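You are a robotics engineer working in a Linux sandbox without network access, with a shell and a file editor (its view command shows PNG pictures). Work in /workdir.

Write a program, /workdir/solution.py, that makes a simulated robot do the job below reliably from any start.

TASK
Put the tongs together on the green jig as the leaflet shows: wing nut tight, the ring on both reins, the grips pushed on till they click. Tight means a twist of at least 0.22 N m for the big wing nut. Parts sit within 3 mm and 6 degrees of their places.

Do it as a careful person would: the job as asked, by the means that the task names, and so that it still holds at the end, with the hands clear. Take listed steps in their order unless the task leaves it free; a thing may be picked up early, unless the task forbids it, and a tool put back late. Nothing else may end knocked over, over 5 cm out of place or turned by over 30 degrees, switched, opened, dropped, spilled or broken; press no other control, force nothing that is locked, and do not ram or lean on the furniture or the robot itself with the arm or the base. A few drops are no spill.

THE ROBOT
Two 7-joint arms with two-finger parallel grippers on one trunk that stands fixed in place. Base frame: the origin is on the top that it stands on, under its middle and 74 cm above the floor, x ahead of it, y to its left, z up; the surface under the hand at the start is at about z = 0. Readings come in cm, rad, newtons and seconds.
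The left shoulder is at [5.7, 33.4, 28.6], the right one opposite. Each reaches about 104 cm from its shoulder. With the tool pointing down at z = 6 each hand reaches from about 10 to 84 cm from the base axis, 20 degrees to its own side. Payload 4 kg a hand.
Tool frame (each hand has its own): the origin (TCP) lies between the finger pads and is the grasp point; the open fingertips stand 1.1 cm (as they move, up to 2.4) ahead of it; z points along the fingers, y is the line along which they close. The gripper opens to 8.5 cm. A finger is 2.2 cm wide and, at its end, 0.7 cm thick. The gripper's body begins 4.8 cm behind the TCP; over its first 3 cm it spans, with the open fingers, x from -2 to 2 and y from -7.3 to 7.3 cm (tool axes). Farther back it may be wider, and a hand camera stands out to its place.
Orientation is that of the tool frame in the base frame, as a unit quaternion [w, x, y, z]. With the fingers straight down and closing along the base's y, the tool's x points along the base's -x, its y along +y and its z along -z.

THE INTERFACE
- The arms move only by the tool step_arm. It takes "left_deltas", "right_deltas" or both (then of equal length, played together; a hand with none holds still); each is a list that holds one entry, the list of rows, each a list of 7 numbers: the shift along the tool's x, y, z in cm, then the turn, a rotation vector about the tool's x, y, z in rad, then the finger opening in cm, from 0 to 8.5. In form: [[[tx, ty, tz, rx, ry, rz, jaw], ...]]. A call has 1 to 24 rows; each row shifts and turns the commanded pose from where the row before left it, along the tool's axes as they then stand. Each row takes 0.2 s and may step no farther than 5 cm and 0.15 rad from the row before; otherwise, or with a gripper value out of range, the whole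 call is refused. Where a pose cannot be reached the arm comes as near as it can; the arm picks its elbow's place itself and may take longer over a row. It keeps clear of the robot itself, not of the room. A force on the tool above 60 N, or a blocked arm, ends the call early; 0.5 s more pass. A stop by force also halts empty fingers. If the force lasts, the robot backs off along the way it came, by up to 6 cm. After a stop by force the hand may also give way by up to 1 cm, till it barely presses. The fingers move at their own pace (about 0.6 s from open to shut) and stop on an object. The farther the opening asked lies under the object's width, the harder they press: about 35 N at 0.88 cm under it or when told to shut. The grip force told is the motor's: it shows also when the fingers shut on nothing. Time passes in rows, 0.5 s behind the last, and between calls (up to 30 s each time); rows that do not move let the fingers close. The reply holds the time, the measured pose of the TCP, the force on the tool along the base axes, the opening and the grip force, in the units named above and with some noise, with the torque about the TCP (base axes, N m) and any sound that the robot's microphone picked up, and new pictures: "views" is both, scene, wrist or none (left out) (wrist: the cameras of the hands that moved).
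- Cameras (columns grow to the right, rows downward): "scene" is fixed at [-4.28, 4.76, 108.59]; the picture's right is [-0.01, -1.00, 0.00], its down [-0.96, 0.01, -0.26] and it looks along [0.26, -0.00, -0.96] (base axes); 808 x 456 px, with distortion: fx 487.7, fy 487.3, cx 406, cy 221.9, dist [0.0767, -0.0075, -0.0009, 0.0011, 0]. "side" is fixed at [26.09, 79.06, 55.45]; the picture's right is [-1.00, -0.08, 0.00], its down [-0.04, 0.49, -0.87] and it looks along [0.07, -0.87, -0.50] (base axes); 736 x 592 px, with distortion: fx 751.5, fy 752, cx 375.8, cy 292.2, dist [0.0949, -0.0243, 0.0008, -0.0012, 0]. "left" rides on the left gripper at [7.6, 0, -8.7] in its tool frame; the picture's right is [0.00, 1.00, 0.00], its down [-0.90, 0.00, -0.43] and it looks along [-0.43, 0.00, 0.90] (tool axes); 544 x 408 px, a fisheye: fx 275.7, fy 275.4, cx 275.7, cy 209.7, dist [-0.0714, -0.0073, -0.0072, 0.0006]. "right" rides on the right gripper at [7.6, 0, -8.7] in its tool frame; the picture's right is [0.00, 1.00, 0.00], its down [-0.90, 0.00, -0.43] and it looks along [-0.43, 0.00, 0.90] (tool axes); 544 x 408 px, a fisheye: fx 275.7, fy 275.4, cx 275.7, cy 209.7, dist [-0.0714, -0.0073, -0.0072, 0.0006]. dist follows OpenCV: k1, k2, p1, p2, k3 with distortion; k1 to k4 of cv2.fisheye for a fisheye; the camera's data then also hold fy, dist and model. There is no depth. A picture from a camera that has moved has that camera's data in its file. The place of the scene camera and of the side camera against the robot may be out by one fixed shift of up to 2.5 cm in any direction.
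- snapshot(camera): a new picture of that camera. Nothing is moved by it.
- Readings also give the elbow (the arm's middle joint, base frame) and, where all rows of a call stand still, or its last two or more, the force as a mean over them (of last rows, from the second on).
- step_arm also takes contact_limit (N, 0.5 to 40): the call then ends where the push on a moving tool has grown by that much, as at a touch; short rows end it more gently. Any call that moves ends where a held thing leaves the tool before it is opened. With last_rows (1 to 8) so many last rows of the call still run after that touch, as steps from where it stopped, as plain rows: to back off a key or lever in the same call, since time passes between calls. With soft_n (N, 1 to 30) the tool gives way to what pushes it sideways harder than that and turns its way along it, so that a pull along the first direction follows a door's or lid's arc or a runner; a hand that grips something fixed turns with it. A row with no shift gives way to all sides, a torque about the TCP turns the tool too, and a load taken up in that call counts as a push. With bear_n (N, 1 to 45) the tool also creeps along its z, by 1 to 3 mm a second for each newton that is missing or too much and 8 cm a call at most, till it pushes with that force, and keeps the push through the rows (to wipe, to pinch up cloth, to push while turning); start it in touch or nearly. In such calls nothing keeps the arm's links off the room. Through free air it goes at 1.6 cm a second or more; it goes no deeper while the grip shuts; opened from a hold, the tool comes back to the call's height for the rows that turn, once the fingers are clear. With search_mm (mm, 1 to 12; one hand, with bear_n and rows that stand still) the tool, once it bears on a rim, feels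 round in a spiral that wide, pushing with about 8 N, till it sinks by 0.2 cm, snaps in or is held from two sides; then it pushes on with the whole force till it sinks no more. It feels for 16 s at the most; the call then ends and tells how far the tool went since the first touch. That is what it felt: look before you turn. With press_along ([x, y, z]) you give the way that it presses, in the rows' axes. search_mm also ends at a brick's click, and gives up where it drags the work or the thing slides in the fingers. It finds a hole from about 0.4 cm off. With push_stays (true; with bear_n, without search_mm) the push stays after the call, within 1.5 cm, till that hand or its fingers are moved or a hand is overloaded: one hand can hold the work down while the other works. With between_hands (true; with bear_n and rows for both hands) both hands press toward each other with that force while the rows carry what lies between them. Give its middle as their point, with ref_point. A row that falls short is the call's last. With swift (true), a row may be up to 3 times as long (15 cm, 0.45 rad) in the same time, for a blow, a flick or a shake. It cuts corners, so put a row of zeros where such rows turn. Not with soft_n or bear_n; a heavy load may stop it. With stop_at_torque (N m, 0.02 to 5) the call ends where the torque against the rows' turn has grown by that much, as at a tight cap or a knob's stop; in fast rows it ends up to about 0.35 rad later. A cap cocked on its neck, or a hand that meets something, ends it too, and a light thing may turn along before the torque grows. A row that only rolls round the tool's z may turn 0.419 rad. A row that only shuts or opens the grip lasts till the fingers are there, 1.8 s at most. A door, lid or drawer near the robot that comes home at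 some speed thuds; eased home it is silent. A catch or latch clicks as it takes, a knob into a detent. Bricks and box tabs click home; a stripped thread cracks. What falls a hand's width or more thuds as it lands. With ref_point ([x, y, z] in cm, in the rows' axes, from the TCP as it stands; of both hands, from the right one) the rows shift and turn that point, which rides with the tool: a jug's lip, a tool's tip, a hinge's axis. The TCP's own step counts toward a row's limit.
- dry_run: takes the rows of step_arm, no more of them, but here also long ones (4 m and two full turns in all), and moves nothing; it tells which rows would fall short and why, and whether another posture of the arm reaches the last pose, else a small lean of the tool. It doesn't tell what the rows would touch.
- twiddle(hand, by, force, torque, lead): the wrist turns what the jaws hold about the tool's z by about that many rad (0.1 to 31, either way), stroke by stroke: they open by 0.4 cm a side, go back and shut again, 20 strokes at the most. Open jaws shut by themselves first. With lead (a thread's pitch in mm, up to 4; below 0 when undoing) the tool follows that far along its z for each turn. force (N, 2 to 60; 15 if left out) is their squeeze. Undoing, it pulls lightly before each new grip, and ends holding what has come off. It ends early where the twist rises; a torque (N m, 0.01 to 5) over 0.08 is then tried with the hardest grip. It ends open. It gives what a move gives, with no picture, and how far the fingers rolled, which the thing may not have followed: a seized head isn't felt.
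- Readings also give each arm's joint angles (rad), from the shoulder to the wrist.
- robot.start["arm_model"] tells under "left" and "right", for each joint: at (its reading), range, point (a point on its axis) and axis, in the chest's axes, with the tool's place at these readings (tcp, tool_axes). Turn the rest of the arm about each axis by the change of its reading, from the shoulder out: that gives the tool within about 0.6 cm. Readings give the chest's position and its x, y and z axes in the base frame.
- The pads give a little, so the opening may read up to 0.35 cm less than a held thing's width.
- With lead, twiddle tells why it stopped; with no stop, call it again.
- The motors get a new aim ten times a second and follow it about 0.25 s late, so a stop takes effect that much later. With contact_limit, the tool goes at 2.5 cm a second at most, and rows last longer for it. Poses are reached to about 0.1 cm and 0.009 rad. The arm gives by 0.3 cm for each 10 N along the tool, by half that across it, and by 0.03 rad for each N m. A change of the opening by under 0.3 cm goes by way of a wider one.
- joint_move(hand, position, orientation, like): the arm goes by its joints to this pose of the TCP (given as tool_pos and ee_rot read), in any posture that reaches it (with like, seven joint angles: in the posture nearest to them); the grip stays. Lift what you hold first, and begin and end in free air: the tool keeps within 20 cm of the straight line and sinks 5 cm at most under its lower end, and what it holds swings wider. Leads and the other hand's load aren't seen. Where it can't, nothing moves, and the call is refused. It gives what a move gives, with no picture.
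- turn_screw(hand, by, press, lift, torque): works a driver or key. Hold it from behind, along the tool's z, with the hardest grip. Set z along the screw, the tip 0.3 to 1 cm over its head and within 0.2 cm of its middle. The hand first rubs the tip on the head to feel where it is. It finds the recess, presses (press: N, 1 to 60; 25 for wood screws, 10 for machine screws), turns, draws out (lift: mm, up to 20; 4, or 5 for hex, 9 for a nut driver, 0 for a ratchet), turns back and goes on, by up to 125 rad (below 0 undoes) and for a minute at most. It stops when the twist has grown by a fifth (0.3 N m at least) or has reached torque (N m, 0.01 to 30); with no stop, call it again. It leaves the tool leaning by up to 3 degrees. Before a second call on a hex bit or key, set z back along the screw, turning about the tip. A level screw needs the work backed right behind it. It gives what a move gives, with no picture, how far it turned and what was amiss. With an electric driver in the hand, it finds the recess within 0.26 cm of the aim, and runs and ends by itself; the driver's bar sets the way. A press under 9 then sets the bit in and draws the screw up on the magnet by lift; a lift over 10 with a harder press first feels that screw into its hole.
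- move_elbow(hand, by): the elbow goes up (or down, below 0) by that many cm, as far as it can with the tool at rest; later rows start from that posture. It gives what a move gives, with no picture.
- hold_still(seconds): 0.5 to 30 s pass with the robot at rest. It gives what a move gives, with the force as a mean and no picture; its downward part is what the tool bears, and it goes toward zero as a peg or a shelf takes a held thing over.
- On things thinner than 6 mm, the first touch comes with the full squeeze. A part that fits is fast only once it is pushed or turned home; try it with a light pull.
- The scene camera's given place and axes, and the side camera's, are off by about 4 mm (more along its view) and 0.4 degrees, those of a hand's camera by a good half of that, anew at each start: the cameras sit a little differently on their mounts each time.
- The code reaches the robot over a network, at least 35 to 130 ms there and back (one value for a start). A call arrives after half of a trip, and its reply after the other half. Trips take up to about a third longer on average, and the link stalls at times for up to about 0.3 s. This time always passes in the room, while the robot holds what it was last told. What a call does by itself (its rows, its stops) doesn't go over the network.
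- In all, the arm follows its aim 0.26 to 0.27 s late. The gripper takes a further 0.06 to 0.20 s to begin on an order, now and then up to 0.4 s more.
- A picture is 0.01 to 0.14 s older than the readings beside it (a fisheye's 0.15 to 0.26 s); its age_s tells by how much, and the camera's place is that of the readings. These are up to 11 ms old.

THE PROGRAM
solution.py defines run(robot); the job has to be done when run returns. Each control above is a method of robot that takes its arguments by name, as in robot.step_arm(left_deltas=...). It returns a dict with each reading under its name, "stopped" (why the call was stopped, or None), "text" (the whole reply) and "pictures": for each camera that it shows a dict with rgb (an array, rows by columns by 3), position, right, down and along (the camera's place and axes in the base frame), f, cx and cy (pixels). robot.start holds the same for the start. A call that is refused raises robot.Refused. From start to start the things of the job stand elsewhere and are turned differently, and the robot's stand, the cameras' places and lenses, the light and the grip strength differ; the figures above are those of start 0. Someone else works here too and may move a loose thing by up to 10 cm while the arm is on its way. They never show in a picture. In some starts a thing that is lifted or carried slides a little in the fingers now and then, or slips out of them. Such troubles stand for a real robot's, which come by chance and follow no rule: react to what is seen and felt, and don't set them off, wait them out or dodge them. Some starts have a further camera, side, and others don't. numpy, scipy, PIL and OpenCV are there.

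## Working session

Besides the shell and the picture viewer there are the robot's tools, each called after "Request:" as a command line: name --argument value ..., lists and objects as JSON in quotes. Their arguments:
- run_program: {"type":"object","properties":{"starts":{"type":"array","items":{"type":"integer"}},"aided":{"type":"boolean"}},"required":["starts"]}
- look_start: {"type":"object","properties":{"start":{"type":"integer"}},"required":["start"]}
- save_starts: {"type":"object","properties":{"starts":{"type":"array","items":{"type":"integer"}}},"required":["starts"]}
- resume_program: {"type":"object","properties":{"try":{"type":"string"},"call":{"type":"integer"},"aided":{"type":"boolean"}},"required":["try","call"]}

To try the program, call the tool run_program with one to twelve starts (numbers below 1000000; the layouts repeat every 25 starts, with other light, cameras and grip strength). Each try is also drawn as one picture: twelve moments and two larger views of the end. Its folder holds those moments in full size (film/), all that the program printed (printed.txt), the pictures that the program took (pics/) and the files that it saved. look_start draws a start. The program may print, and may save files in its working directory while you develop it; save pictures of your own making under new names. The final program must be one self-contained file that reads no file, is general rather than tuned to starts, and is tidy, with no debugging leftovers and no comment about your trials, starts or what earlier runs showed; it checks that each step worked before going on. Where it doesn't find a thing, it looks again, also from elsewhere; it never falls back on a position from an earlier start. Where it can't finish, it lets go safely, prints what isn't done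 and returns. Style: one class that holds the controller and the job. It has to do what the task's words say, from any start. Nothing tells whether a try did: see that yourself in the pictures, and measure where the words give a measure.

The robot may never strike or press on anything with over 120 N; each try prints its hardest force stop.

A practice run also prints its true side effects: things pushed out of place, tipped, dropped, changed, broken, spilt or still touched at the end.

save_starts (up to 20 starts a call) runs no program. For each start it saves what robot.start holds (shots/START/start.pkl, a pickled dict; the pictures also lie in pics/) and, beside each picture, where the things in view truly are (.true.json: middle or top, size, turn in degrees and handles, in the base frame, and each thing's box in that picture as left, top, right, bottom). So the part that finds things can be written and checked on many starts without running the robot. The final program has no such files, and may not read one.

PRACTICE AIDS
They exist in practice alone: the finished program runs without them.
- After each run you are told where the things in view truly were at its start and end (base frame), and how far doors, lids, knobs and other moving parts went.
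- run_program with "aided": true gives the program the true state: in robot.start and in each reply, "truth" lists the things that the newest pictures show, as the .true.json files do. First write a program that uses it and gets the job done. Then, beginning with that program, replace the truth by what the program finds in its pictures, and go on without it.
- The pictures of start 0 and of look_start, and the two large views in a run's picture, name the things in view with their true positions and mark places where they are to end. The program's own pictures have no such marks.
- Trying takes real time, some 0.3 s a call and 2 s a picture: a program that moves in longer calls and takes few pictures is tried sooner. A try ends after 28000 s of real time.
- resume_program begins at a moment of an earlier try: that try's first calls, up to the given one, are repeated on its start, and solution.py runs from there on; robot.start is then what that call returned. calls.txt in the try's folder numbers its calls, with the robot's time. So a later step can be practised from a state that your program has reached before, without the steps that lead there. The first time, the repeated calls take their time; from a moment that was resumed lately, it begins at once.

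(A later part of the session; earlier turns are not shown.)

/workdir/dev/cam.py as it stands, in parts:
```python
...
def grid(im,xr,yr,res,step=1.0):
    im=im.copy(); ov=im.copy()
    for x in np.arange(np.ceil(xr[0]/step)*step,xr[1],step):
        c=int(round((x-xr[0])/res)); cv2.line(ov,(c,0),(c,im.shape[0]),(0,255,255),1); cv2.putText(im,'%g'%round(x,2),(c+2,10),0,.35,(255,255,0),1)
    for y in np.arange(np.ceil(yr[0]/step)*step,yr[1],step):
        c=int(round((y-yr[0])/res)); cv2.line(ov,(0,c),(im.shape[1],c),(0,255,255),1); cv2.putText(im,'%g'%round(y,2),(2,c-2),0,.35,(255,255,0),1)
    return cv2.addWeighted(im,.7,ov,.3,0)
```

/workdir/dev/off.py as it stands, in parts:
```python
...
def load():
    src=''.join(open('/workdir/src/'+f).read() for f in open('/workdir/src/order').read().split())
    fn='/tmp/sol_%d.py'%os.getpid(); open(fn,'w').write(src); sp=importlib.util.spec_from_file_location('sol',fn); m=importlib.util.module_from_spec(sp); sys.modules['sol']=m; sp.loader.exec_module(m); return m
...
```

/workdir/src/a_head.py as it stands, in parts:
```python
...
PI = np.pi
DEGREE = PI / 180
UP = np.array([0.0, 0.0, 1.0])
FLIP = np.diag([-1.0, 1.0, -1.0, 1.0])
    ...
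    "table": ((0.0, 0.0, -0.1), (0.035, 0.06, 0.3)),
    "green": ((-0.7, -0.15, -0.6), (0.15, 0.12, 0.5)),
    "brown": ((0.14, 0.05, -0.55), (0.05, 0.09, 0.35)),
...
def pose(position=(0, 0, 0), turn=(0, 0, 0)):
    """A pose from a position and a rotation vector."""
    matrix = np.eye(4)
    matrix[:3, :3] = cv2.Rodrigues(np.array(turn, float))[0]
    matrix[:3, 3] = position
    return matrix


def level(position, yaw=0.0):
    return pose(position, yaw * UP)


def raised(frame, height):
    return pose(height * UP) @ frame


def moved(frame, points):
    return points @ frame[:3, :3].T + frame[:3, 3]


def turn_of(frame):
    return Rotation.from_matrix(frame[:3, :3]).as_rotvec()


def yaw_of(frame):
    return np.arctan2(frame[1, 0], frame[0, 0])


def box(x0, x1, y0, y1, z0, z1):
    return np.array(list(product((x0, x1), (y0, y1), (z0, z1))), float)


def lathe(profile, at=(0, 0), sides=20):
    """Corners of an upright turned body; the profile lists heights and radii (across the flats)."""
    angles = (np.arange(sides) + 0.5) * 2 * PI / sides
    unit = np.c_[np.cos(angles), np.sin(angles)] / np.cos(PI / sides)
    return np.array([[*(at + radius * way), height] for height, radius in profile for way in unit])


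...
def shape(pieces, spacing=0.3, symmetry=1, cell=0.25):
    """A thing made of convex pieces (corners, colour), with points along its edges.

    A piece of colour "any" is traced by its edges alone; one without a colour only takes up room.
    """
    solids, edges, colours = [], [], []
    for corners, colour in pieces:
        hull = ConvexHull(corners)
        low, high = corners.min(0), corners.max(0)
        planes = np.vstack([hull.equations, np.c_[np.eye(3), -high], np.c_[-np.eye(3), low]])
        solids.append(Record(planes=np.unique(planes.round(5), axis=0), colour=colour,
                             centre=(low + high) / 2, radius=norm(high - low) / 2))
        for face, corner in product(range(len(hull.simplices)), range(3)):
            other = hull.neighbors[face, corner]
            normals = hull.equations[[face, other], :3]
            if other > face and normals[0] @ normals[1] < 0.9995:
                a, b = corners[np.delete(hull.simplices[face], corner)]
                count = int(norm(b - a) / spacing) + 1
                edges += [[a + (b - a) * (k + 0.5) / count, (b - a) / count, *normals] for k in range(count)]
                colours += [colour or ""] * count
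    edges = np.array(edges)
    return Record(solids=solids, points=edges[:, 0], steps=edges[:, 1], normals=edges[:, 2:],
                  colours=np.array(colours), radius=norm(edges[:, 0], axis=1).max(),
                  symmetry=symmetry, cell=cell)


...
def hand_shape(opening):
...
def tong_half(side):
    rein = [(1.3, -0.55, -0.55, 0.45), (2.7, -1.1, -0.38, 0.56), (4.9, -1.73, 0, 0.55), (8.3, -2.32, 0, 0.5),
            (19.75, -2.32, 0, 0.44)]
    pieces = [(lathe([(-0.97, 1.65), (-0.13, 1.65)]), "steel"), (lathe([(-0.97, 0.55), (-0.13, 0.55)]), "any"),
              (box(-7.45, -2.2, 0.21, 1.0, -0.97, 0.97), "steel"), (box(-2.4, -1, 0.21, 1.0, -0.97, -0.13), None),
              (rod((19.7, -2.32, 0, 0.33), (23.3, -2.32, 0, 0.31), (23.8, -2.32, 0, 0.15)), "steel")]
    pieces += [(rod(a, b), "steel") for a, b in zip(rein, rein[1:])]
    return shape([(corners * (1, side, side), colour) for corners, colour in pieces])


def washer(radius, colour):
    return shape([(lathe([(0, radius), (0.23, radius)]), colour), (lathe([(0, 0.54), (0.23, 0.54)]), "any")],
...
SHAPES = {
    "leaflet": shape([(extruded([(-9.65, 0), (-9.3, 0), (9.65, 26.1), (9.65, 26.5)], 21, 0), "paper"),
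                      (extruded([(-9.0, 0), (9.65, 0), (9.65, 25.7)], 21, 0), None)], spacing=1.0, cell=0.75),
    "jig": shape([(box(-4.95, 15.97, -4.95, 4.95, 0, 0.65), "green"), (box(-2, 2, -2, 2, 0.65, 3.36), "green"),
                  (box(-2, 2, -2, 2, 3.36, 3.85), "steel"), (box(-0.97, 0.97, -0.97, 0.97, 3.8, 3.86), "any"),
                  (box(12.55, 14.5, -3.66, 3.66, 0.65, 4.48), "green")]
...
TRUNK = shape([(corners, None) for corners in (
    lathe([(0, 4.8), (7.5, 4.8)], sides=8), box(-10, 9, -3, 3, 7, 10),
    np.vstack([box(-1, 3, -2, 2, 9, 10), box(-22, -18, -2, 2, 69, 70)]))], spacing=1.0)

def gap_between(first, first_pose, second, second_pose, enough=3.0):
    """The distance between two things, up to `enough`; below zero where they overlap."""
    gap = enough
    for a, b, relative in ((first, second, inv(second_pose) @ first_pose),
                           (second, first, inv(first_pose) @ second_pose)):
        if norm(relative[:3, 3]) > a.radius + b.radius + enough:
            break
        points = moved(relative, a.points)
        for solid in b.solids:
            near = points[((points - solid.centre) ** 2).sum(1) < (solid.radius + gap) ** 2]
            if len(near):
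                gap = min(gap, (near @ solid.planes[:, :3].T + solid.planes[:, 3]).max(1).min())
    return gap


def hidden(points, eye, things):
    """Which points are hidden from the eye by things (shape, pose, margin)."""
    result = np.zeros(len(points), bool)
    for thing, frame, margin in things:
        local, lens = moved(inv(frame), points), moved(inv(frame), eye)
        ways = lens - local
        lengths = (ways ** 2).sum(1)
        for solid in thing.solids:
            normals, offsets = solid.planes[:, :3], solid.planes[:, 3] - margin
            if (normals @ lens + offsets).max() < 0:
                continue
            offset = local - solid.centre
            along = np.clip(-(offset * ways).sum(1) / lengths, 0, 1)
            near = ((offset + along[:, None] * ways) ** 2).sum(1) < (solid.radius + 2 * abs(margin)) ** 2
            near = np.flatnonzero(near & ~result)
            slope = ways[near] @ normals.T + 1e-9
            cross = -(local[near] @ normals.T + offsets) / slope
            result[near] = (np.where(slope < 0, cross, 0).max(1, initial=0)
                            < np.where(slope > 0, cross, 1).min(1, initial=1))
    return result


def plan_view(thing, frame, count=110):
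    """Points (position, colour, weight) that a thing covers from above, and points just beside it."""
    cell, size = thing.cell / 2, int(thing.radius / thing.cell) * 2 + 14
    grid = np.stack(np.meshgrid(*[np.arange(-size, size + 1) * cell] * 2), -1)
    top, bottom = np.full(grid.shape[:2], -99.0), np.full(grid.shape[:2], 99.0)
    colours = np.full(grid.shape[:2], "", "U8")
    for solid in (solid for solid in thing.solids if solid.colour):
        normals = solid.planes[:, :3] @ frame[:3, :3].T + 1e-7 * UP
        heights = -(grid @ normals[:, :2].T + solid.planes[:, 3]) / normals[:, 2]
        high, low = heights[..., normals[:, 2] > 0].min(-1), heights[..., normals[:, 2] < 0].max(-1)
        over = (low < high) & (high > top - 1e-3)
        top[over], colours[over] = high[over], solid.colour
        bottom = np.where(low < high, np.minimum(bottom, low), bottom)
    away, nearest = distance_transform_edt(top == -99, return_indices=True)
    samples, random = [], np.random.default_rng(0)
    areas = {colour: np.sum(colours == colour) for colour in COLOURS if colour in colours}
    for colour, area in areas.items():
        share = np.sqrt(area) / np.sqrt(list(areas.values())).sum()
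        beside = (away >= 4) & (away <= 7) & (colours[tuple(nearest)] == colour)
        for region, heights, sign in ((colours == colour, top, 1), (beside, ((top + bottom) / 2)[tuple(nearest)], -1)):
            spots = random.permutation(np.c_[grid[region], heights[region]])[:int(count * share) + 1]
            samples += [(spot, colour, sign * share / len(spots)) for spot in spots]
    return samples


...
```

```bash
cd /workdir; for r in 006 011 013; do echo "== $r"; sed -n '/^def run/,$p' runs/${r}_start1/solution.py | cut -c1-200; done; head -24 runs/013_start1/printed.txt | cut -c1-220;  cat runs/014_start1/printed.txt | cut -c1-250 | head -20
```

```text
== 006
def run(robot):
    robot.start0=robot.start
    L=H(robot,'left'); R=H(robot,'right')
    J=np.array([39.49,-.97,0]); JY=-89.85*D; JR=rz(JY)
    R.travel([35,-35,25],down(JY))
    E=[]
    for k in range(16):
        R.move(R.cp-Z*.1); E.append(R.pos-R.cp)
    print(np.round(E,2).T); E=[]
    for k in range(16):
        R.move(R.cp+np.array([.03,0,0])*(1 if k<8 else -1)); E.append(R.pos-R.cp)
    print(np.round(E,2).T)
    L.travel([40.5,17,12],down(108*D)); L.move(jaw=3)
    L.fine(np.array([40.5,17,4.6]))
    L.grip(0); L.move(L.cp+8*Z)
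    L.travel(J+Z*13,down(JY+np.pi)); L.fine(J+Z*(4.6+4.2),down(JY+np.pi))
    L.move(L.cp-Z*1.2,step=.1,contact_limit=4,tag='in')
    L.grip(3); L.move(L.cp+5*Z,rest=2)
    T=np.array([18.79,-.78,0]); TR=rz(-1.2535)
    for sgn in (-1,1):
        L.travel([35,30,18],down(90*D))
        g=np.array([4.2,sgn*1.5,0]); a=sgn*16*D
        P=T+TR@([0,sgn*2.2,0]+g)
        R.travel(P+Z*12,down(-1.2535+a)); R.move(jaw=2.6)
        gz=2.6-.9+2.4
        R.fine(P+Z*gz); R.snap(f't{sgn}_pre'); R.grip(0); R.move(R.cp+11*Z,rest=2,tag='up'); R.snap(f't{sgn}_held')
        R.travel(J+JR@g+Z*14,down(JY+a)); R.fine(J+JR@g+Z*(gz+2.25+4),down(JY+a),tag='p'); R.snap(f't{sgn}_over')
        R.move(R.cp-Z*4.3,step=.2,contact_limit=5,tag='in'); R.snap(f't{sgn}_in')
        R.grip(1.8); R.move(R.cp+7*Z,rest=2); R.snap(f't{sgn}_done'); R.snap(f't{sgn}_side','side')
        R.travel([35,-30,18],down(JY))
        W=np.array([36.8,31.2,0]) if sgn<0 else np.array([34.5,25.6,0])
        L.travel(W+Z*12,down(68*D)); L.move(jaw=4)
        L.fine(W+Z*(2.2-.25+2.35)); L.snap(f'w{sgn}_pre'); L.grip(0); L.move(L.cp+9*Z,rest=2,tag='up'); L.snap(f'w{sgn}_held')
        L.travel(J+Z*13,down(JY+np.pi)); L.fine(J+Z*(7.7+.3+2.1),tag='p'); L.snap(f'w{sgn}_over')
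        L.move(L.cp-Z*3.5,step=.2,contact_limit=3,tag='in'); L.snap(f'w{sgn}_in')
        L.grip(3.5); L.move(L.cp+7*Z,rest=2); L.snap(f'w{sgn}_done'); L.snap(f'w{sgn}_side','side')
    L.travel([35,30,18],down(90*D))
== 011
def run(robot):
    robot.start0=robot.start
    L=H(robot,'left'); L.jaw=0; R=H(robot,'right')
    L.search(); L.grip(3.5); L.move(L.cp*[1,1,0]+Z*13); L.travel([35,30,18],down(90*D))
    T=np.array([18.79,-.78,0]); TR=rz(-1.2535); sgn=1
    g=np.array([4.2,sgn*1.5,0]); a=sgn*16*D
    P=T+TR@([0,sgn*2.2,0]+g)
    R.travel(P+Z*12,down(-1.2535+a)); R.move(jaw=2.6)
    gz=2.6-.9+2.4
    R.fine(P+Z*gz); R.grip(0); R.move(R.cp+11*Z,rest=2)
    R.travel(J+JR@g+Z*14,down(JY+a)); R.fine(J+JR@g+Z*(gz+2.45+3.2)+[.2,.1,0],down(JY+a))
    R.search(5); R.search(5)
    R.grip(1.8); R.move(R.cp+7*Z,rest=2)
    R.travel([35,-30,18],down(JY))
    W=np.array([34.5,25.6,0])
    L.travel(W+Z*12,down(68*D)); L.move(jaw=4)
    L.fine(W+Z*(2.2-.25+2.35)); L.grip(0); L.move(L.cp+9*Z)
    L.travel(J+Z*13,down(JY+np.pi)); L.fine(J+Z*(7.7+.3+2.1)); L.search(); L.grip(3.5); L.move(L.cp*[1,1,0]+Z*13); L.travel([35,30,18],down(90*D))
    N=np.array([32.6,-30,0])
    R.travel(N+Z*12,down(-90*D)); R.move(jaw=3)
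    R.fine(N+Z*(2.4+.15)); R.snap('n_pre'); R.grip(0); R.move(R.cp+10*Z); R.snap('n_held')
    R.travel(J+Z*14,down(0*D)); R.fine(J+Z*(7.7+2.55+.3)); R.snap('n_over'); print(R.r['truth'])
    print('NUT OVER')
    R.search(); R.snap('n_in'); print(R.truth('nut'),R.truth('bolt'))
    for k in range(4):
        R.call([[0,0,0,0,0,.2,0]]*6,'turn',bear_n=4); print(R.truth('nut'),R.truth('bolt'))
    R.snap('n_turned')
    R.grip(6); R.snap('n_open'); R.snap('n_side','side'); print(R.truth('nut'),R.truth('bolt'))
== 013
def run(robot):
    robot.start0=robot.start
    R=H(robot,'right'); R.jaw=0
    R.move(R.cp-1.2*Z,step=.15,contact_limit=3,tag='down')
    print(R.r['right_joint angles'])
    for k in range(18):
        R.jaw=0
        R.call([[0,0,0,0,0,np.pi/10,0]]*10,'turn',bear_n=3,soft_n=1,stop_at_torque=.12); print(R.truth('nut'),R.truth('bolt'),R.r['right_joint angles'][6],R.truth('half'))
        if R.r['stopped']: print(R.r['stopped']); break
        R.call([[0,0,0,0,0,0,6]]+[[0,0,0,0,0,-np.pi/8,6]]*8+[[0,0,0,0,0,0,6]]*2+[[0,0,0,0,0,0,0]],'back')
    print('SEATED')
    for k in range(12):
        R.call([[0,0,0,0,0,.04,0]]*2+[[0,0,0,0,0,0,0]]*3,'step'); print(R.truth('nut'),R.truth('bolt'),R.truth('half'))
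        if abs(R.r['right_ft_torque'][2])>.4: break
    R.snap('n_side','side')
r down [39.49 -0.97  9.83] e [-0.1   0.11  0.42] [0.    0.002 0.002] F [0.5, -0.7, 0.0] T [0.02, 0.0, 0.0] w 1.74 44.1 stopped in row 7 (right hand): the force on the tool changed by as much as 
[0.515, 0.649, -0.372, 1.737, 0.305, 0.813, 2.11]
r turn 5.3s [39.41 -1.    9.75] e [0. 0. 0.] [0. 0. 0.] F [-0.6, 0.0, 2.6] T [-0.08, 0.01, 0.01] w 1.74 44.1 
[([39.5, -1.0, 8.2], 0.0, 0)] [([39.5, -1.0, 5.5], 89.0, 0)] -0.45 [([38.9, -9.1, 5.1], -175.0, 90), ([40.1, -9.1, 5.1], 27.0, 90)]
r back 4.9s [39.41 -1.    9.72] e [0. 0. 0.] [0. 0. 0.] F [-0.4, 0.6, -0.6] T [0.0, -0.01, -0.01] w 1.74 44.2 
r turn 5.5s [39.54 -1.    9.64] e [0. 0. 0.] [0. 0. 0.] F [0.3, -0.6, 3.4] T [-0.04, -0.01, 0.05] w 1.74 43.9 
[([39.5, -1.0, 8.1], 179.0, 0)] [([39.5, -1.0, 5.5], 87.0, 0)] -1.045 [([38.9, -9.1, 5.1], -54.0, 90), ([40.1, -9.1, 5.1], 121.0, 90)]
r back 5.1s [39.5  -0.97  9.52] e [0. 0. 0.] [0. 0. 0.] F [-0.3, -1.0, 0.6] T [-0.01, 0.0, 0.02] w 1.79 44.6 
r turn 5.2s [39.5  -1.    9.43] e [0. 0. 0.] [0. 0. 0.] F [0.8, -0.1, 0.2] T [-0.04, -0.05, -0.02] w 1.79 44.2 
[([39.5, -1.0, 8.1], -1.0, 0)] [([39.5, -1.0, 5.5], 86.0, 0)] -1.37 [([38.9, -9.1, 5.1], -95.0, 90), ([40.1, -9.1, 5.1], 84.0, 90)]
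r back 5.1s [39.43 -1.08  9.47] e [0. 0. 0.] [0. 0. 0.] F [-0.6, 2.0, 0.7] T [0.06, 0.02, 0.0] w 1.78 43.8 
r turn 5.3s [39.54 -0.98  9.39] e [0. 0. 0.] [0. 0. 0.] F [2.5, -2.1, 1.2] T [-0.08, -0.09, 0.03] w 1.78 43.8 
[([39.5, -1.0, 8.0], 179.0, 0)] [([39.5, -1.0, 5.5], 86.0, 0)] -1.302 [([38.9, -9.1, 5.1], -32.0, 90), ([40.1, -9.2, 5.1], 160.0, 90)]
r back 5.0s [39.57 -1.01  9.34] e [0. 0. 0.] [0. 0. 0.] F [-0.5, 0.5, -0.3] T [0.04, 0.0, 0.0] w 1.8 44.1 
r turn 5.3s [39.46 -1.03  9.27] e [0. 0. 0.] [0. 0. 0.] F [-0.8, -0.4, 3.5] T [-0.05, -0.01, 0.03] w 1.8 44.1 
[([39.5, -1.0, 7.9], -1.0, 0)] [([39.5, -1.0, 5.5], 86.0, 0)] -1.227 [([38.9, -9.1, 5.1], -179.0, 90), ([40.1, -9.2, 5.1], 23.0, 90)]
r back 5.2s [39.46 -1.04  9.12] e [0. 0. 0.] [0. 0. 0.] F [0.1, -0.4, 0.8] T [-0.01, -0.01, -0.03] w 1.8 43.4 
r turn 5.3s [39.54 -0.99  9.03] e [0. 0. 0.] [0. 0. 0.] F [0.6, -2.0, 3.4] T [-0.12, -0.01, 0.06] w 1.8 43.1 
[([39.5, -1.0, 7.8], 179.0, 0)] [([39.5, -1.0, 5.5], 86.0, 0)] -1.239 [([38.9, -9.1, 5.1], -81.0, 90), ([40.1, -9.2, 5.1], 94.0, 90)]
r back 5.7s [39.55 -0.99  9.03] e [0. 0. 0.] [0. 0. 0.] F [-0.6, 0.4, 0.0] T [0.12, 0.01, 0.02] w 1.8 43.6 
r turn 5.3s [39.51 -0.98  8.97] e [0. 0. 0.] [0. 0. 0.] F [-0.6, 0.2, 3.7] T [-0.01, -0.04, -0.02] w 1.8 44.0 
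[([39.6, -1.0, 7.8], -1.0, 1)] [([39.5, -1.0, 5.5], 86.0, 1)] -1.222 [([38.9, -9.1, 5.1], 176.0, 90), ([40.1, -9.2, 5.1], 16.0, 90)]
r back 5.0s [39.5  -0.98  8.91] e [0. 0. 0.] [0. 0. 0.] F [0.0, -0.7, 0.1] T [0.07, -0.02, 0.01] w 1.8 43.9 
r turn 5.3s [39.55 -0.99  8.81] e [0. 0. 0.] [0. 0. 0.] F [0.9, 0.2, 3.3] T [0.0, -0.04, 0.06] w 1.8 44.0 
r start [39.46 -1.04  8.86] e [0. 0. 0.] [0. 0. 0.] F [0.0, -0.1, -0.5] T [-0.01, 0.02, -0.01] w 1.79 44.1  arm_model={'left': {'at': [-0.17418, 0.32795, -0.7655, 1.65283, 0.23702, 1.25646, 2.50333], 'range': [[-3.05433, 3.05433], [-2.19911, 2.19911]
[([39.5, -1.0, 7.8], -1.0, 0)]
r grip [39.46 -1.04  8.86] e [0. 0. 0.] [-0.002  0.    -0.   ] F [0.2, -0.2, 0.3] T [-0.01, -0.02, -0.01] w 6.03 0.1 
r reset [39.53 -1.04  9.22] e [ 0.04 -0.07  0.12] [ 0.008  0.006 -0.002] F [0.2, 0.9, 0.2] T [-0.02, -0.01, 0.0] w 6.03 0.0 
r grip [39.55 -1.    9.11] e [ 0.06 -0.03  0.01] [ 0.002  0.004 -0.004] F [2.6, -0.8, -0.9] T [0.0, -0.12, 0.04] w 1.8 44.2 
r turn 2.7s [39.48 -1.    9.06] e [0. 0. 0.] [0. 0. 0.] F [-1.3, -0.5, 0.6] T [0.0, 0.07, -0.01] w 1.76 44.0 
[([39.5, -1.0, 7.7], 180.0, 0)] [([39.5, -1.0, 5.5], 86.0, 0)] -0.138
r back 3.4s [39.62 -0.98  9.13] e [0. 0. 0.] [0. 0. 0.] F [-0.3, -0.8, -0.2] T [0.0, 0.01, -0.01] w 6.05 0.0 
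r grip [39.47 -0.99  9.04] e [-0.02 -0.02 -0.06] [ 0.    -0.006  0.002] F [2.4, -1.2, 0.4] T [-0.01, -0.08, 0.0] w 1.79 43.7 
r turn 2.6s [39.45 -0.98  8.99] e [0. 0. 0.] [0. 0. 0.] F [1.8, -0.7, 2.0] T [0.0, -0.05, -0.02] w 1.79 43.8 
[([39.5, -1.0, 7.6], 0.0, 1)] [([39.5, -1.0, 5.5], 86.0, 1)] -0.141
r back 3.3s [39.47 -1.03  8.96] e [0. 0. 0.] [0. 0. 0.] F [0.7, 0.6, 0.4] T [-0.03, -0.01, 0.01] w 6.03 0.2 
r grip [39.42 -0.96  9.09] e [-0.07  0.01 -0.01] [-0.002  0.006 -0.002] F [-0.2, -1.7, 0.5] T [-0.03, -0.03, 0.01] w 1.74 44.1 
r turn 2.8s [39.56 -0.95  9.05] e [0. 0. 0.] [0. 0. 0.] F [0.6, -3.3, 1.1] T [-0.07, 0.0, 0.03] w 1.74 43.5 
[([39.5, -0.9, 7.5], -180.0, 1)] [([39.5, -1.0, 5.5], 86.0, 1)] -0.141
r back 3.4s [39.51 -0.86  8.98] e [0. 0. 0.] [0. 0. 0.] F [0.7, -1.3, 0.4] T [0.0, 0.01, -0.01] w 6.01 0.1 
r grip [39.38 -0.96  9.12] e [-0.11  0.01  0.02] [-0.004  0.004  0.006] F [-1.5, -1.2, 1.7] T [-0.02, 0.05, 0.01] w 1.71 43.8 
r turn 2.6s [39.55 -0.97  9.1 ] e [0. 0. 0.] [0. 0. 0.] F [3.4, 0.2, 0.9] T [-0.05, -0.11, 0.04] w 1.71 43.8 
[([39.4, -1.0, 7.5], 0.0, 1)] [([39.5, -1.0, 5.5], 86.0, 1)] -0.133
r back 3.3s [39.49 -0.97  9.14] e [0. 0. 0.] [0. 0. 0.] F [-0.3, 0.0, -0.8] T [-0.04, -0.03, 0.0] w 6.06 0.1 
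```

```bash
cd /workdir/src; python3 - <<'E'
import re
s=open('a_head.py').read()
a=s.index('    "green": ((-0.7'); b=s.index('}\n',a)
s=s[:a]+'''    "green": ((-0.58, -0.1, -0.45), (0.12, 0.08, 0.42)),
    "brown": ((0.13, 0.05, -0.5), (0.045, 0.08, 0.3)),
    "orange": ((0.29, 0.26, -0.35), (0.08, 0.13, 0.35)),
    "brass": ((0.08, 0.58, -0.3), (0.07, 0.24, 0.45)),
    "steel": ((-0.13, -0.27, -0.1), (0.05, 0.09, 0.4)),
    "black": ((-0.11, -0.26, -0.95), (0.07, 0.11, 0.33)),
    "paper": ((-0.14, -0.23, 0.4), (0.03, 0.05, 0.22)),
'''+s[b:]
s=s.replace('''def box(x0''','''def apart(first, second):
    """The distance and the angle between two poses."""
    return norm(first[:3, 3] - second[:3, 3]), norm(turn_of(inv(first) @ second))


def box(x0''',1)
s=s.replace('''def yaw_of(frame):
    return np.arctan2(frame[1, 0], frame[0, 0])


''','')
s=s.replace('''        if norm(relative[:3, 3]) > a.radius + b.radius + enough:
            break
        points = moved(relative, a.points)
        for solid in b.solids:
''','''        points = moved(relative, a.points)
        points = points[((points > b.low - gap) & (points < b.high + gap)).all(1)]
        for solid in b.solids if len(points) else ():
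''')
s=s.replace('''                  symmetry=symmetry, cell=cell)''','''                  low=edges[:, 0].min(0), high=edges[:, 0].max(0), symmetry=symmetry, cell=cell)''')
s=s.replace('''def hidden(points''','''def lowest(thing, frame):
    return (thing.points @ frame[2, :3]).min() + frame[2, 3]


def hidden(points''',1)
s=s.replace("spots = random.permutation(np.c_[grid[region], heights[region]])[:int(count * share) + 1]","region &= heights < 10\n            spots = random.permutation(np.c_[grid[region], heights[region]])[:int(count * share) + 1]")
s=s.replace("for corners, colour in pieces])\n\n\ndef washer","for corners, colour in pieces], cell=0.35)\n\n\ndef washer")
open('a_head.py','w').write(s)
E
cat > a_tables.py <<'E'
def holds(point, angles, width, depth, cost=0.0, mounts=True):
    """Ways to grip a part at a point, closing along these angles, the fingertips `depth` past the point.

    A hold that `mounts` is good enough to put the part in its seat; the others only serve to move it.
    """
    return [Record(point=np.array(point), across=np.array([np.cos(angle), np.sin(angle), 0]), width=width,
                   depth=depth, opening=round(width + margin, 1), cost=cost + extra, mounts=mounts)
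            for angle in np.multiply(angles, DEGREE) for margin, extra in ((1.5, 0), (0.8, 0.7))]


def part(seat, entry, ways, rests=0.0, yaws=1, beyond=0.3, force=4.0, feel=False, drop=0.0, holder=None):
    """A part: its seat in the jig's frame, the way back from there to where it enters, and how it goes in.

    It fits at so many `yaws`, is pushed `beyond` the seat till it meets `force`, may have to `feel` for its
    hole, and may be let go `drop` above its seat. It lies ready at the height `rests`, on its `holder`.
    """
    return Record(seat=np.array(seat, float), entry=np.array(entry, float), holds=ways, rests=rests, yaws=yaws,
                  beyond=beyond, force=force, feel=feel, drop=drop, holder=holder)


AROUND = range(0, 180, 30)
GRIP_HOLDS = [hold for along in (0, -1.2, 1.6) for depth in (0.75, 0.25)
              for hold in holds((along, 0, 0), [90], 2.2, depth, 0.5 * abs(along) + 2 * (0.75 - depth))]
PARTS = {
    "bolt": part((0, 0, 3.38), (0, 0, 1.8), holds((0, 0, 3.0), AROUND, 0.96, 0.8), yaws=4, feel=True),
    "lower half": part((0, 0, 5.08), (0, 0, 4.8), holds((4.3, -1.56, 0), [74], 1.16, 0.9),
                       rests=2.58, feel=True, holder="rest"),
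    "brass washer": part((0, 0, 4.95), (0, 0, 3.9), holds((0, 0, 0.12), AROUND, 2.6, 0.42),
                         rests=2.2, yaws=12, force=3, feel=True, drop=1.2, holder="peg board"),
    "upper half": part((0, 0, 5.08), (0, 0, 3.8), holds((4.3, 1.56, 0), [106], 1.16, 0.9),
                       rests=2.58, feel=True, holder="rest"),
    "steel washer": part((0, 0, 6.05), (0, 0, 2.8), holds((0, 0, 0.12), AROUND, 2.34, 0.42),
                         rests=2.2, yaws=12, force=3, feel=True, drop=1.2, holder="peg board"),
    "wing nut": part((0, 0, 7.2), (0, 0, 1.7), holds((0, 0, 0.6), [90], 1.75, 0.45)
                     + holds((0, 0, 1.6), [0], 4.6, 0.8, 1.0, mounts=False)
                     + [hold for end in (-1.8, 1.8) for hold in holds((end, 0, 1.6), [90], 0.34, 0.6, 1.5, False)],
                     yaws=12, force=3),
    "ring": part((17.1, 0, 5.08), (8.6, 0, 0), holds((0, 0, 0), [90], 6.6, 0.65) + holds((0, 0, 0), [90], 6.6, 0.15, 1.5)
                 + [hold for end in (0, -2, 2) for hold in holds((0, end, 0.6), [0], 1.4, 0.7, abs(end) / 2, False)],
                 rests=1.0, yaws=2, beyond=0, force=8),
    "first grip": part((24.08, 2.32, 5.08), (5, 0, 0), GRIP_HOLDS, rests=1.1, beyond=0.25, force=14),
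    "second grip": part((24.08, -2.32, 5.08), (5, 0, 0), GRIP_HOLDS, rests=1.1, beyond=0.25, force=14),
}
NUT_DOWN = 6.3
NUT_TORQUE = 0.5
NUT_PITCH = 0.15
NUDGES = [(0, 0), (0, 0), (0.15, 0), (-0.15, 0), (0, 0.15), (0, -0.15), (0.2, 0.2), (-0.2, -0.2)]

WORKTOP = np.array([(4.0, -64.0), (76.0, 56.0)])
CAMERA_PLACE = np.array([7.6, 0, -8.65])
SAFE_HEIGHT = 10.0
TILTS = np.array([0, -15, 15, -30, 30, -45, 45, -60, 60]) * DEGREE

# Expected spreads of a pose: shifts along, and turns about, the axes x, y and z.
FIXED = (0, 0, 0, 0, 0, 0)
ON_TABLE = (1.0, 1.0, 0, 0, 0, 0.3)
IN_SEAT = (0.3, 0.3, 0.1, 0.03, 0.03, 0.05)
IN_HAND = (0.3, 0.03, 0.2, 0.01, 0.1, 0.05)
HAND_MOUNT = (0.3, 0.3, 0.3, 0.006, 0.006, 0.006)
SCENE_MOUNT = (1.5, 1.5, 1.5, 0.004, 0.004, 0.004)


E
cat > b_arm.py <<'E'
class TongsJob:
    """The controller of both arms and the steps of the job. A setback is raised as a RuntimeError."""

    def __init__(self, robot):
        self.robot, self.reading = robot, robot.start
        self.arms = {side: self.read_arm(side) for side in ("right", "left")}
        self.places, self.mountings, self.table_colours = {}, {}, {}
        self.mounted, self.fallen = [], set()

    # ------------------------------------------------------------------------------------------ the arms

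    def read_arm(self, side):
        model, chest = self.reading["arm_model"][side], pose(self.reading["chest position"])
        chest[:3, :3] = np.transpose(self.reading["chest axes"])
        home = pose(model["tcp"])
        home[:3, :3] = Rotation.from_matrix(np.transpose(model["tool_axes"])).as_matrix()
        axes, points = np.array(model["axis"]) @ chest[:3, :3].T, moved(chest, np.array(model["point"]))
        shoulder, sign = np.array([*points[0, :2], points[1, 2]]), 1 if side == "left" else -1
        arm = Record(side=side, sign=sign, zero=np.array(model["at"]), home=chest @ home, points=points,
                     axes=axes / norm(axes, axis=1)[:, None], limits=np.array(model["range"]), shoulder=shoulder,
                     base=shape([(lathe([(0, 5), (35, 6.5)], shoulder[:2], 8), None)], spacing=1.0),
                     wrist=np.array([0, 0, moved(inv(chest @ home), points[5])[2]]),
                     parking=level((35, 43 * sign, 30), PI) @ FLIP, postures={},
                     bias=np.zeros(3), jaw=round(min(self.reading[side + "_gripper_width"], 8.5), 1), load=None)
        arm.aim = self.tool(arm)
        return arm

    def sense(self, arm, name):
        return np.array(self.reading[f"{arm.side}_{name}"], float)

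    def tool(self, arm):
        """The measured pose of the TCP, in the frame of the cameras."""
        frame = pose(self.sense(arm, "tool_pos") - arm.bias)
        frame[:3, :3] = Rotation.from_quat(np.roll(self.sense(arm, "ee_rot"), -1)).as_matrix()
        return frame

    def hand(self, arm):
        return hand_shape(round(float(np.clip(self.sense(arm, "gripper_width"), 0, 8.5)), 1))

    def held(self, arm):
        return self.tool(arm) @ inv(arm.load.grasp)

    @staticmethod
    def chain(arm, joints):
        """The tool's pose and the points and axes of the joints at these joint angles."""
        frame, points, axes = np.eye(4), [], []
        for point, axis, angle in zip(arm.points, arm.axes, joints - arm.zero):
            points.append(moved(frame, point))
            axes.append(frame[:3, :3] @ axis)
            step = pose(turn=axis * angle)
            step[:3, 3] = point - step[:3, :3] @ point
            frame = frame @ step
        return frame @ arm.home, np.array(points), np.array(axes)

    def solve(self, arm, frame, swing):
        """Joint angles for a tool pose, with the elbow swung outward by this angle; None if there are none."""
        way = moved(frame, arm.wrist) - arm.shoulder
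        across = np.cross(UP, way)
        across = moved(pose(turn=-swing * arm.sign * way / norm(way)), across / norm(across))
        joints = np.array([-arm.sign * np.arctan2(way[1], way[0]), 0.7, 0, 1.7, 0, 0.8, 0])
        tool, _, axes = self.chain(arm, joints)
        joints[6] = turn_of(inv(tool) @ frame)[2] * np.sign(axes[6] @ tool[:3, 2])
        for _ in range(30):
            tool, points, axes = self.chain(arm, joints)
            error = np.r_[(frame - tool)[:3, 3] / 30, turn_of(frame @ inv(tool)), (arm.shoulder - points[3]) @ across / 30]
            if np.abs(error).max() < 1e-3:
                return (joints + PI) % (2 * PI) - PI
            slopes = np.vstack([np.cross(axes, tool[:3, 3] - points).T / 30, axes.T,
                                np.cross(axes, points[3] - points) @ across / 30 * (np.arange(7) < 3)])
            change = slopes.T @ np.linalg.solve(slopes @ slopes.T + 1e-3 * np.eye(7), error)
            joints = joints + change * min(1, 0.5 / np.abs(change).max())
        return None

    def posture(self, arm, frame):
        """The handiest joint angles for a tool pose and their cost, which is infinite out of reach."""
        key = (frame.round(2) + 0.0).tobytes()
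        if key not in arm.postures:
            best, reach = Record(joints=None, cost=np.inf), norm(moved(frame, arm.wrist) - arm.shoulder)
            for swing in (0.25, 0, 0.5, -0.25, 0.75) if 25 < reach < 71.5 else ():
                joints = self.solve(arm, frame, swing) if abs(swing - 0.25) < best.cost else None
                if joints is not None:
                    slack = np.minimum(joints - arm.limits[:, 0], arm.limits[:, 1] - joints)
                    cost = abs(swing - 0.25) + 6 * np.maximum((0.5, 0.2, 0.4, 0.2, 0.4, 0.3, 0.5) - slack, 0).sum()
                    if (slack > (0.1, 0.1, 0.1, 0.04, 0.1, 0.1, 0.2)).all() and cost < best.cost:
                        best = Record(joints=joints, cost=cost)
            arm.postures[key] = Record(joints=best.joints, cost=best.cost + max(reach - 62, 0) / 5)
        return arm.postures[key]

    # ------------------------------------------------------------------------------------------ moving

    def order(self, arm, control, yielding=False, **arguments):
        """Make a call that moves an arm. Only a `yielding` one may be stopped or end off its aim."""
        self.reading = getattr(self.robot, control)(**arguments)
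        stopped, astray = self.reading["stopped"], apart(self.tool(arm), arm.aim)[0] > 0.7
        if stopped or astray or "bear_n" in arguments:
            arm.aim = self.tool(arm)
        if arm.load and self.sense(arm, "gripper_width") < max(arm.load.width - 0.6, arm.load.width / 2):
            name, self.places[arm.load.name], arm.load = arm.load.name, self.held(arm), None
            self.fallen.add(name)
            raise RuntimeError(f"the {name} has left the fingers")
        if (stopped or astray) and not yielding:
            raise RuntimeError(f"the {arm.side} hand did not get where it was sent ({stopped})")
        return bool(stopped)

    def step(self, arm, shifts, **options):
        rows = [[*map(float, shift), float(arm.jaw)] for shift in shifts]
        return self.order(arm, "step_arm", bool(set(options) - {"views"}), **{arm.side + "_deltas": [rows]}, **options)

    def move(self, arm, frame, pace=2.0, **options):
        """Take the tool straight to a pose, `pace` cm a row; tells whether a touch ended the way early."""
        shift, turn = (inv(arm.aim) @ frame)[:3, 3], turn_of(inv(arm.aim) @ frame)
        count = int(max(norm(shift) / pace, norm(turn) / 0.12)) + 1
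        shifts = [np.r_[moved(pose(turn=-turn * row / count), shift), turn] / count for row in range(count)]
        arm.aim = frame
        if count <= 24:
            return self.step(arm, shifts, **options)
        arm.aim = frame @ inv(pose(shift, turn)) @ pose(shift / 2, turn / 2) if False else None
        return None

    def set_jaw(self, arm, opening):
        arm.jaw = opening
        self.step(arm, np.zeros((2, 6)))

    def overhead(self, frame, load=None):
        """A tool pose raised till the hand and its load are above the work."""
        bottom = lowest(hand_shape(0.0), frame)
        if load:
            bottom = min(bottom, lowest(SHAPES[load.name], frame @ inv(load.grasp)))
        return raised(frame, max(SAFE_HEIGHT - bottom, 0))

    def rise(self, arm):
        top = self.overhead(arm.aim, arm.load)
        if apart(top, arm.aim)[0] > 0.3:
            self.move(arm, top, pace=1.5)

    def obstacles(self, places, but=(), arm=None):
        """What a hand has to keep away from, as (shape, pose, margin)."""
        things = [(SHAPES[name], frame, 1.0 * (name == "leaflet")) for name, frame in places.items() if name not in but]
        things += [(TRUNK, np.eye(4), 1.2)] + [(other.base, np.eye(4), 1.5) for other in self.arms.values()]
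        return things + [(hand_shape(8.5), other.parking, 4.0) for other in self.arms.values() if arm and other is not arm]

    def way_is_free(self, arm, stations):
        """Whether the hand and its load stay clear while the joints go through these angles."""
        things = self.obstacles(self.places, arm=arm)
        for start, end in zip(stations, stations[1:]):
            for joints in np.linspace(start, end, int(np.abs(end - start).max() / 0.1) + 3)[1:-1]:
                tool = self.chain(arm, joints)[0]
                movers = [(self.hand(arm), tool)]
                movers += [(SHAPES[arm.load.name], tool @ inv(arm.load.grasp))] if arm.load else []
                if any(lowest(*mover) < SAFE_HEIGHT - 2.5 or clearance(*mover, things) < 0.6 for mover in movers):
                    return False
        return True

    def travel(self, arm, frame):
        """Go up, and by the joints to a pose in free air. The other arm makes room first."""
        for other in self.arms.values():
            if other is not arm and frame is not arm.parking:
                self.park(other)
        self.rise(arm)
        start, hub = arm.aim, level((36, 20 * arm.sign, 30), PI) @ FLIP
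        for route in ([], [raised(frame, 6)], [raised(start, 6), raised(frame, 6)], [hub], [raised(start, 12), hub],
                      [raised(start, 12), hub, raised(frame, 12)]):
            stations = [self.posture(arm, station).joints for station in [*route, frame]]
            if all(joints is not None for joints in stations) and self.way_is_free(
                    arm, [self.sense(arm, "joint angles"), *stations]):
                for arm.aim, joints in zip([*route, frame], stations):
                    self.order(arm, "joint_move", hand=arm.side, position=(arm.aim[:3, 3] + arm.bias).tolist(),
                               orientation=np.roll(Rotation.from_matrix(arm.aim[:3, :3]).as_quat(), 1).tolist(),
                               like=joints.tolist())
                return
        raise RuntimeError(f"the {arm.side} hand has no free way")

    def park(self, arm):
        if apart(arm.aim, arm.parking)[0] > 1:
            self.travel(arm, arm.parking)

E
python3 - <<'E'
s=open('/workdir/src/b_arm.py').read()
a=s.index('        shifts = [np.r_[moved(pose(turn=-turn'); b=s.index('    def set_jaw')
s=s[:a]+'''        if count > 24:
            halfway = arm.aim @ pose(shift / 2, turn / 2)
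            return self.move(arm, halfway, pace, **options) or self.move(arm, frame, pace, **options)
        arm.aim = frame
        return self.step(arm, [np.r_[moved(pose(turn=-turn * row / count), shift), turn] / count
                               for row in range(count)], **options)

'''+s[b:]
open('/workdir/src/b_arm.py','w').write(s)
s=open('/workdir/src/a_head.py').read()
s=s.replace('''def lowest(thing''','''def clearance(thing, frame, others):
    """The least distance from a thing to others (shape, pose, margin), less their margins."""
    return min(gap_between(thing, frame, other, place, margin + 3) - margin for other, place, margin in others)


def lowest(thing''',1).replace("second_pose, enough=3.0):","second_pose, enough):")
open('/workdir/src/a_head.py','w').write(s)
E
rm c_arm.py; mv b_see.py c_see.py; echo "a_head.py a_tables.py b_arm.py c_see.py d_plan.py e_job.py" > order
```

```text
(no output)
```

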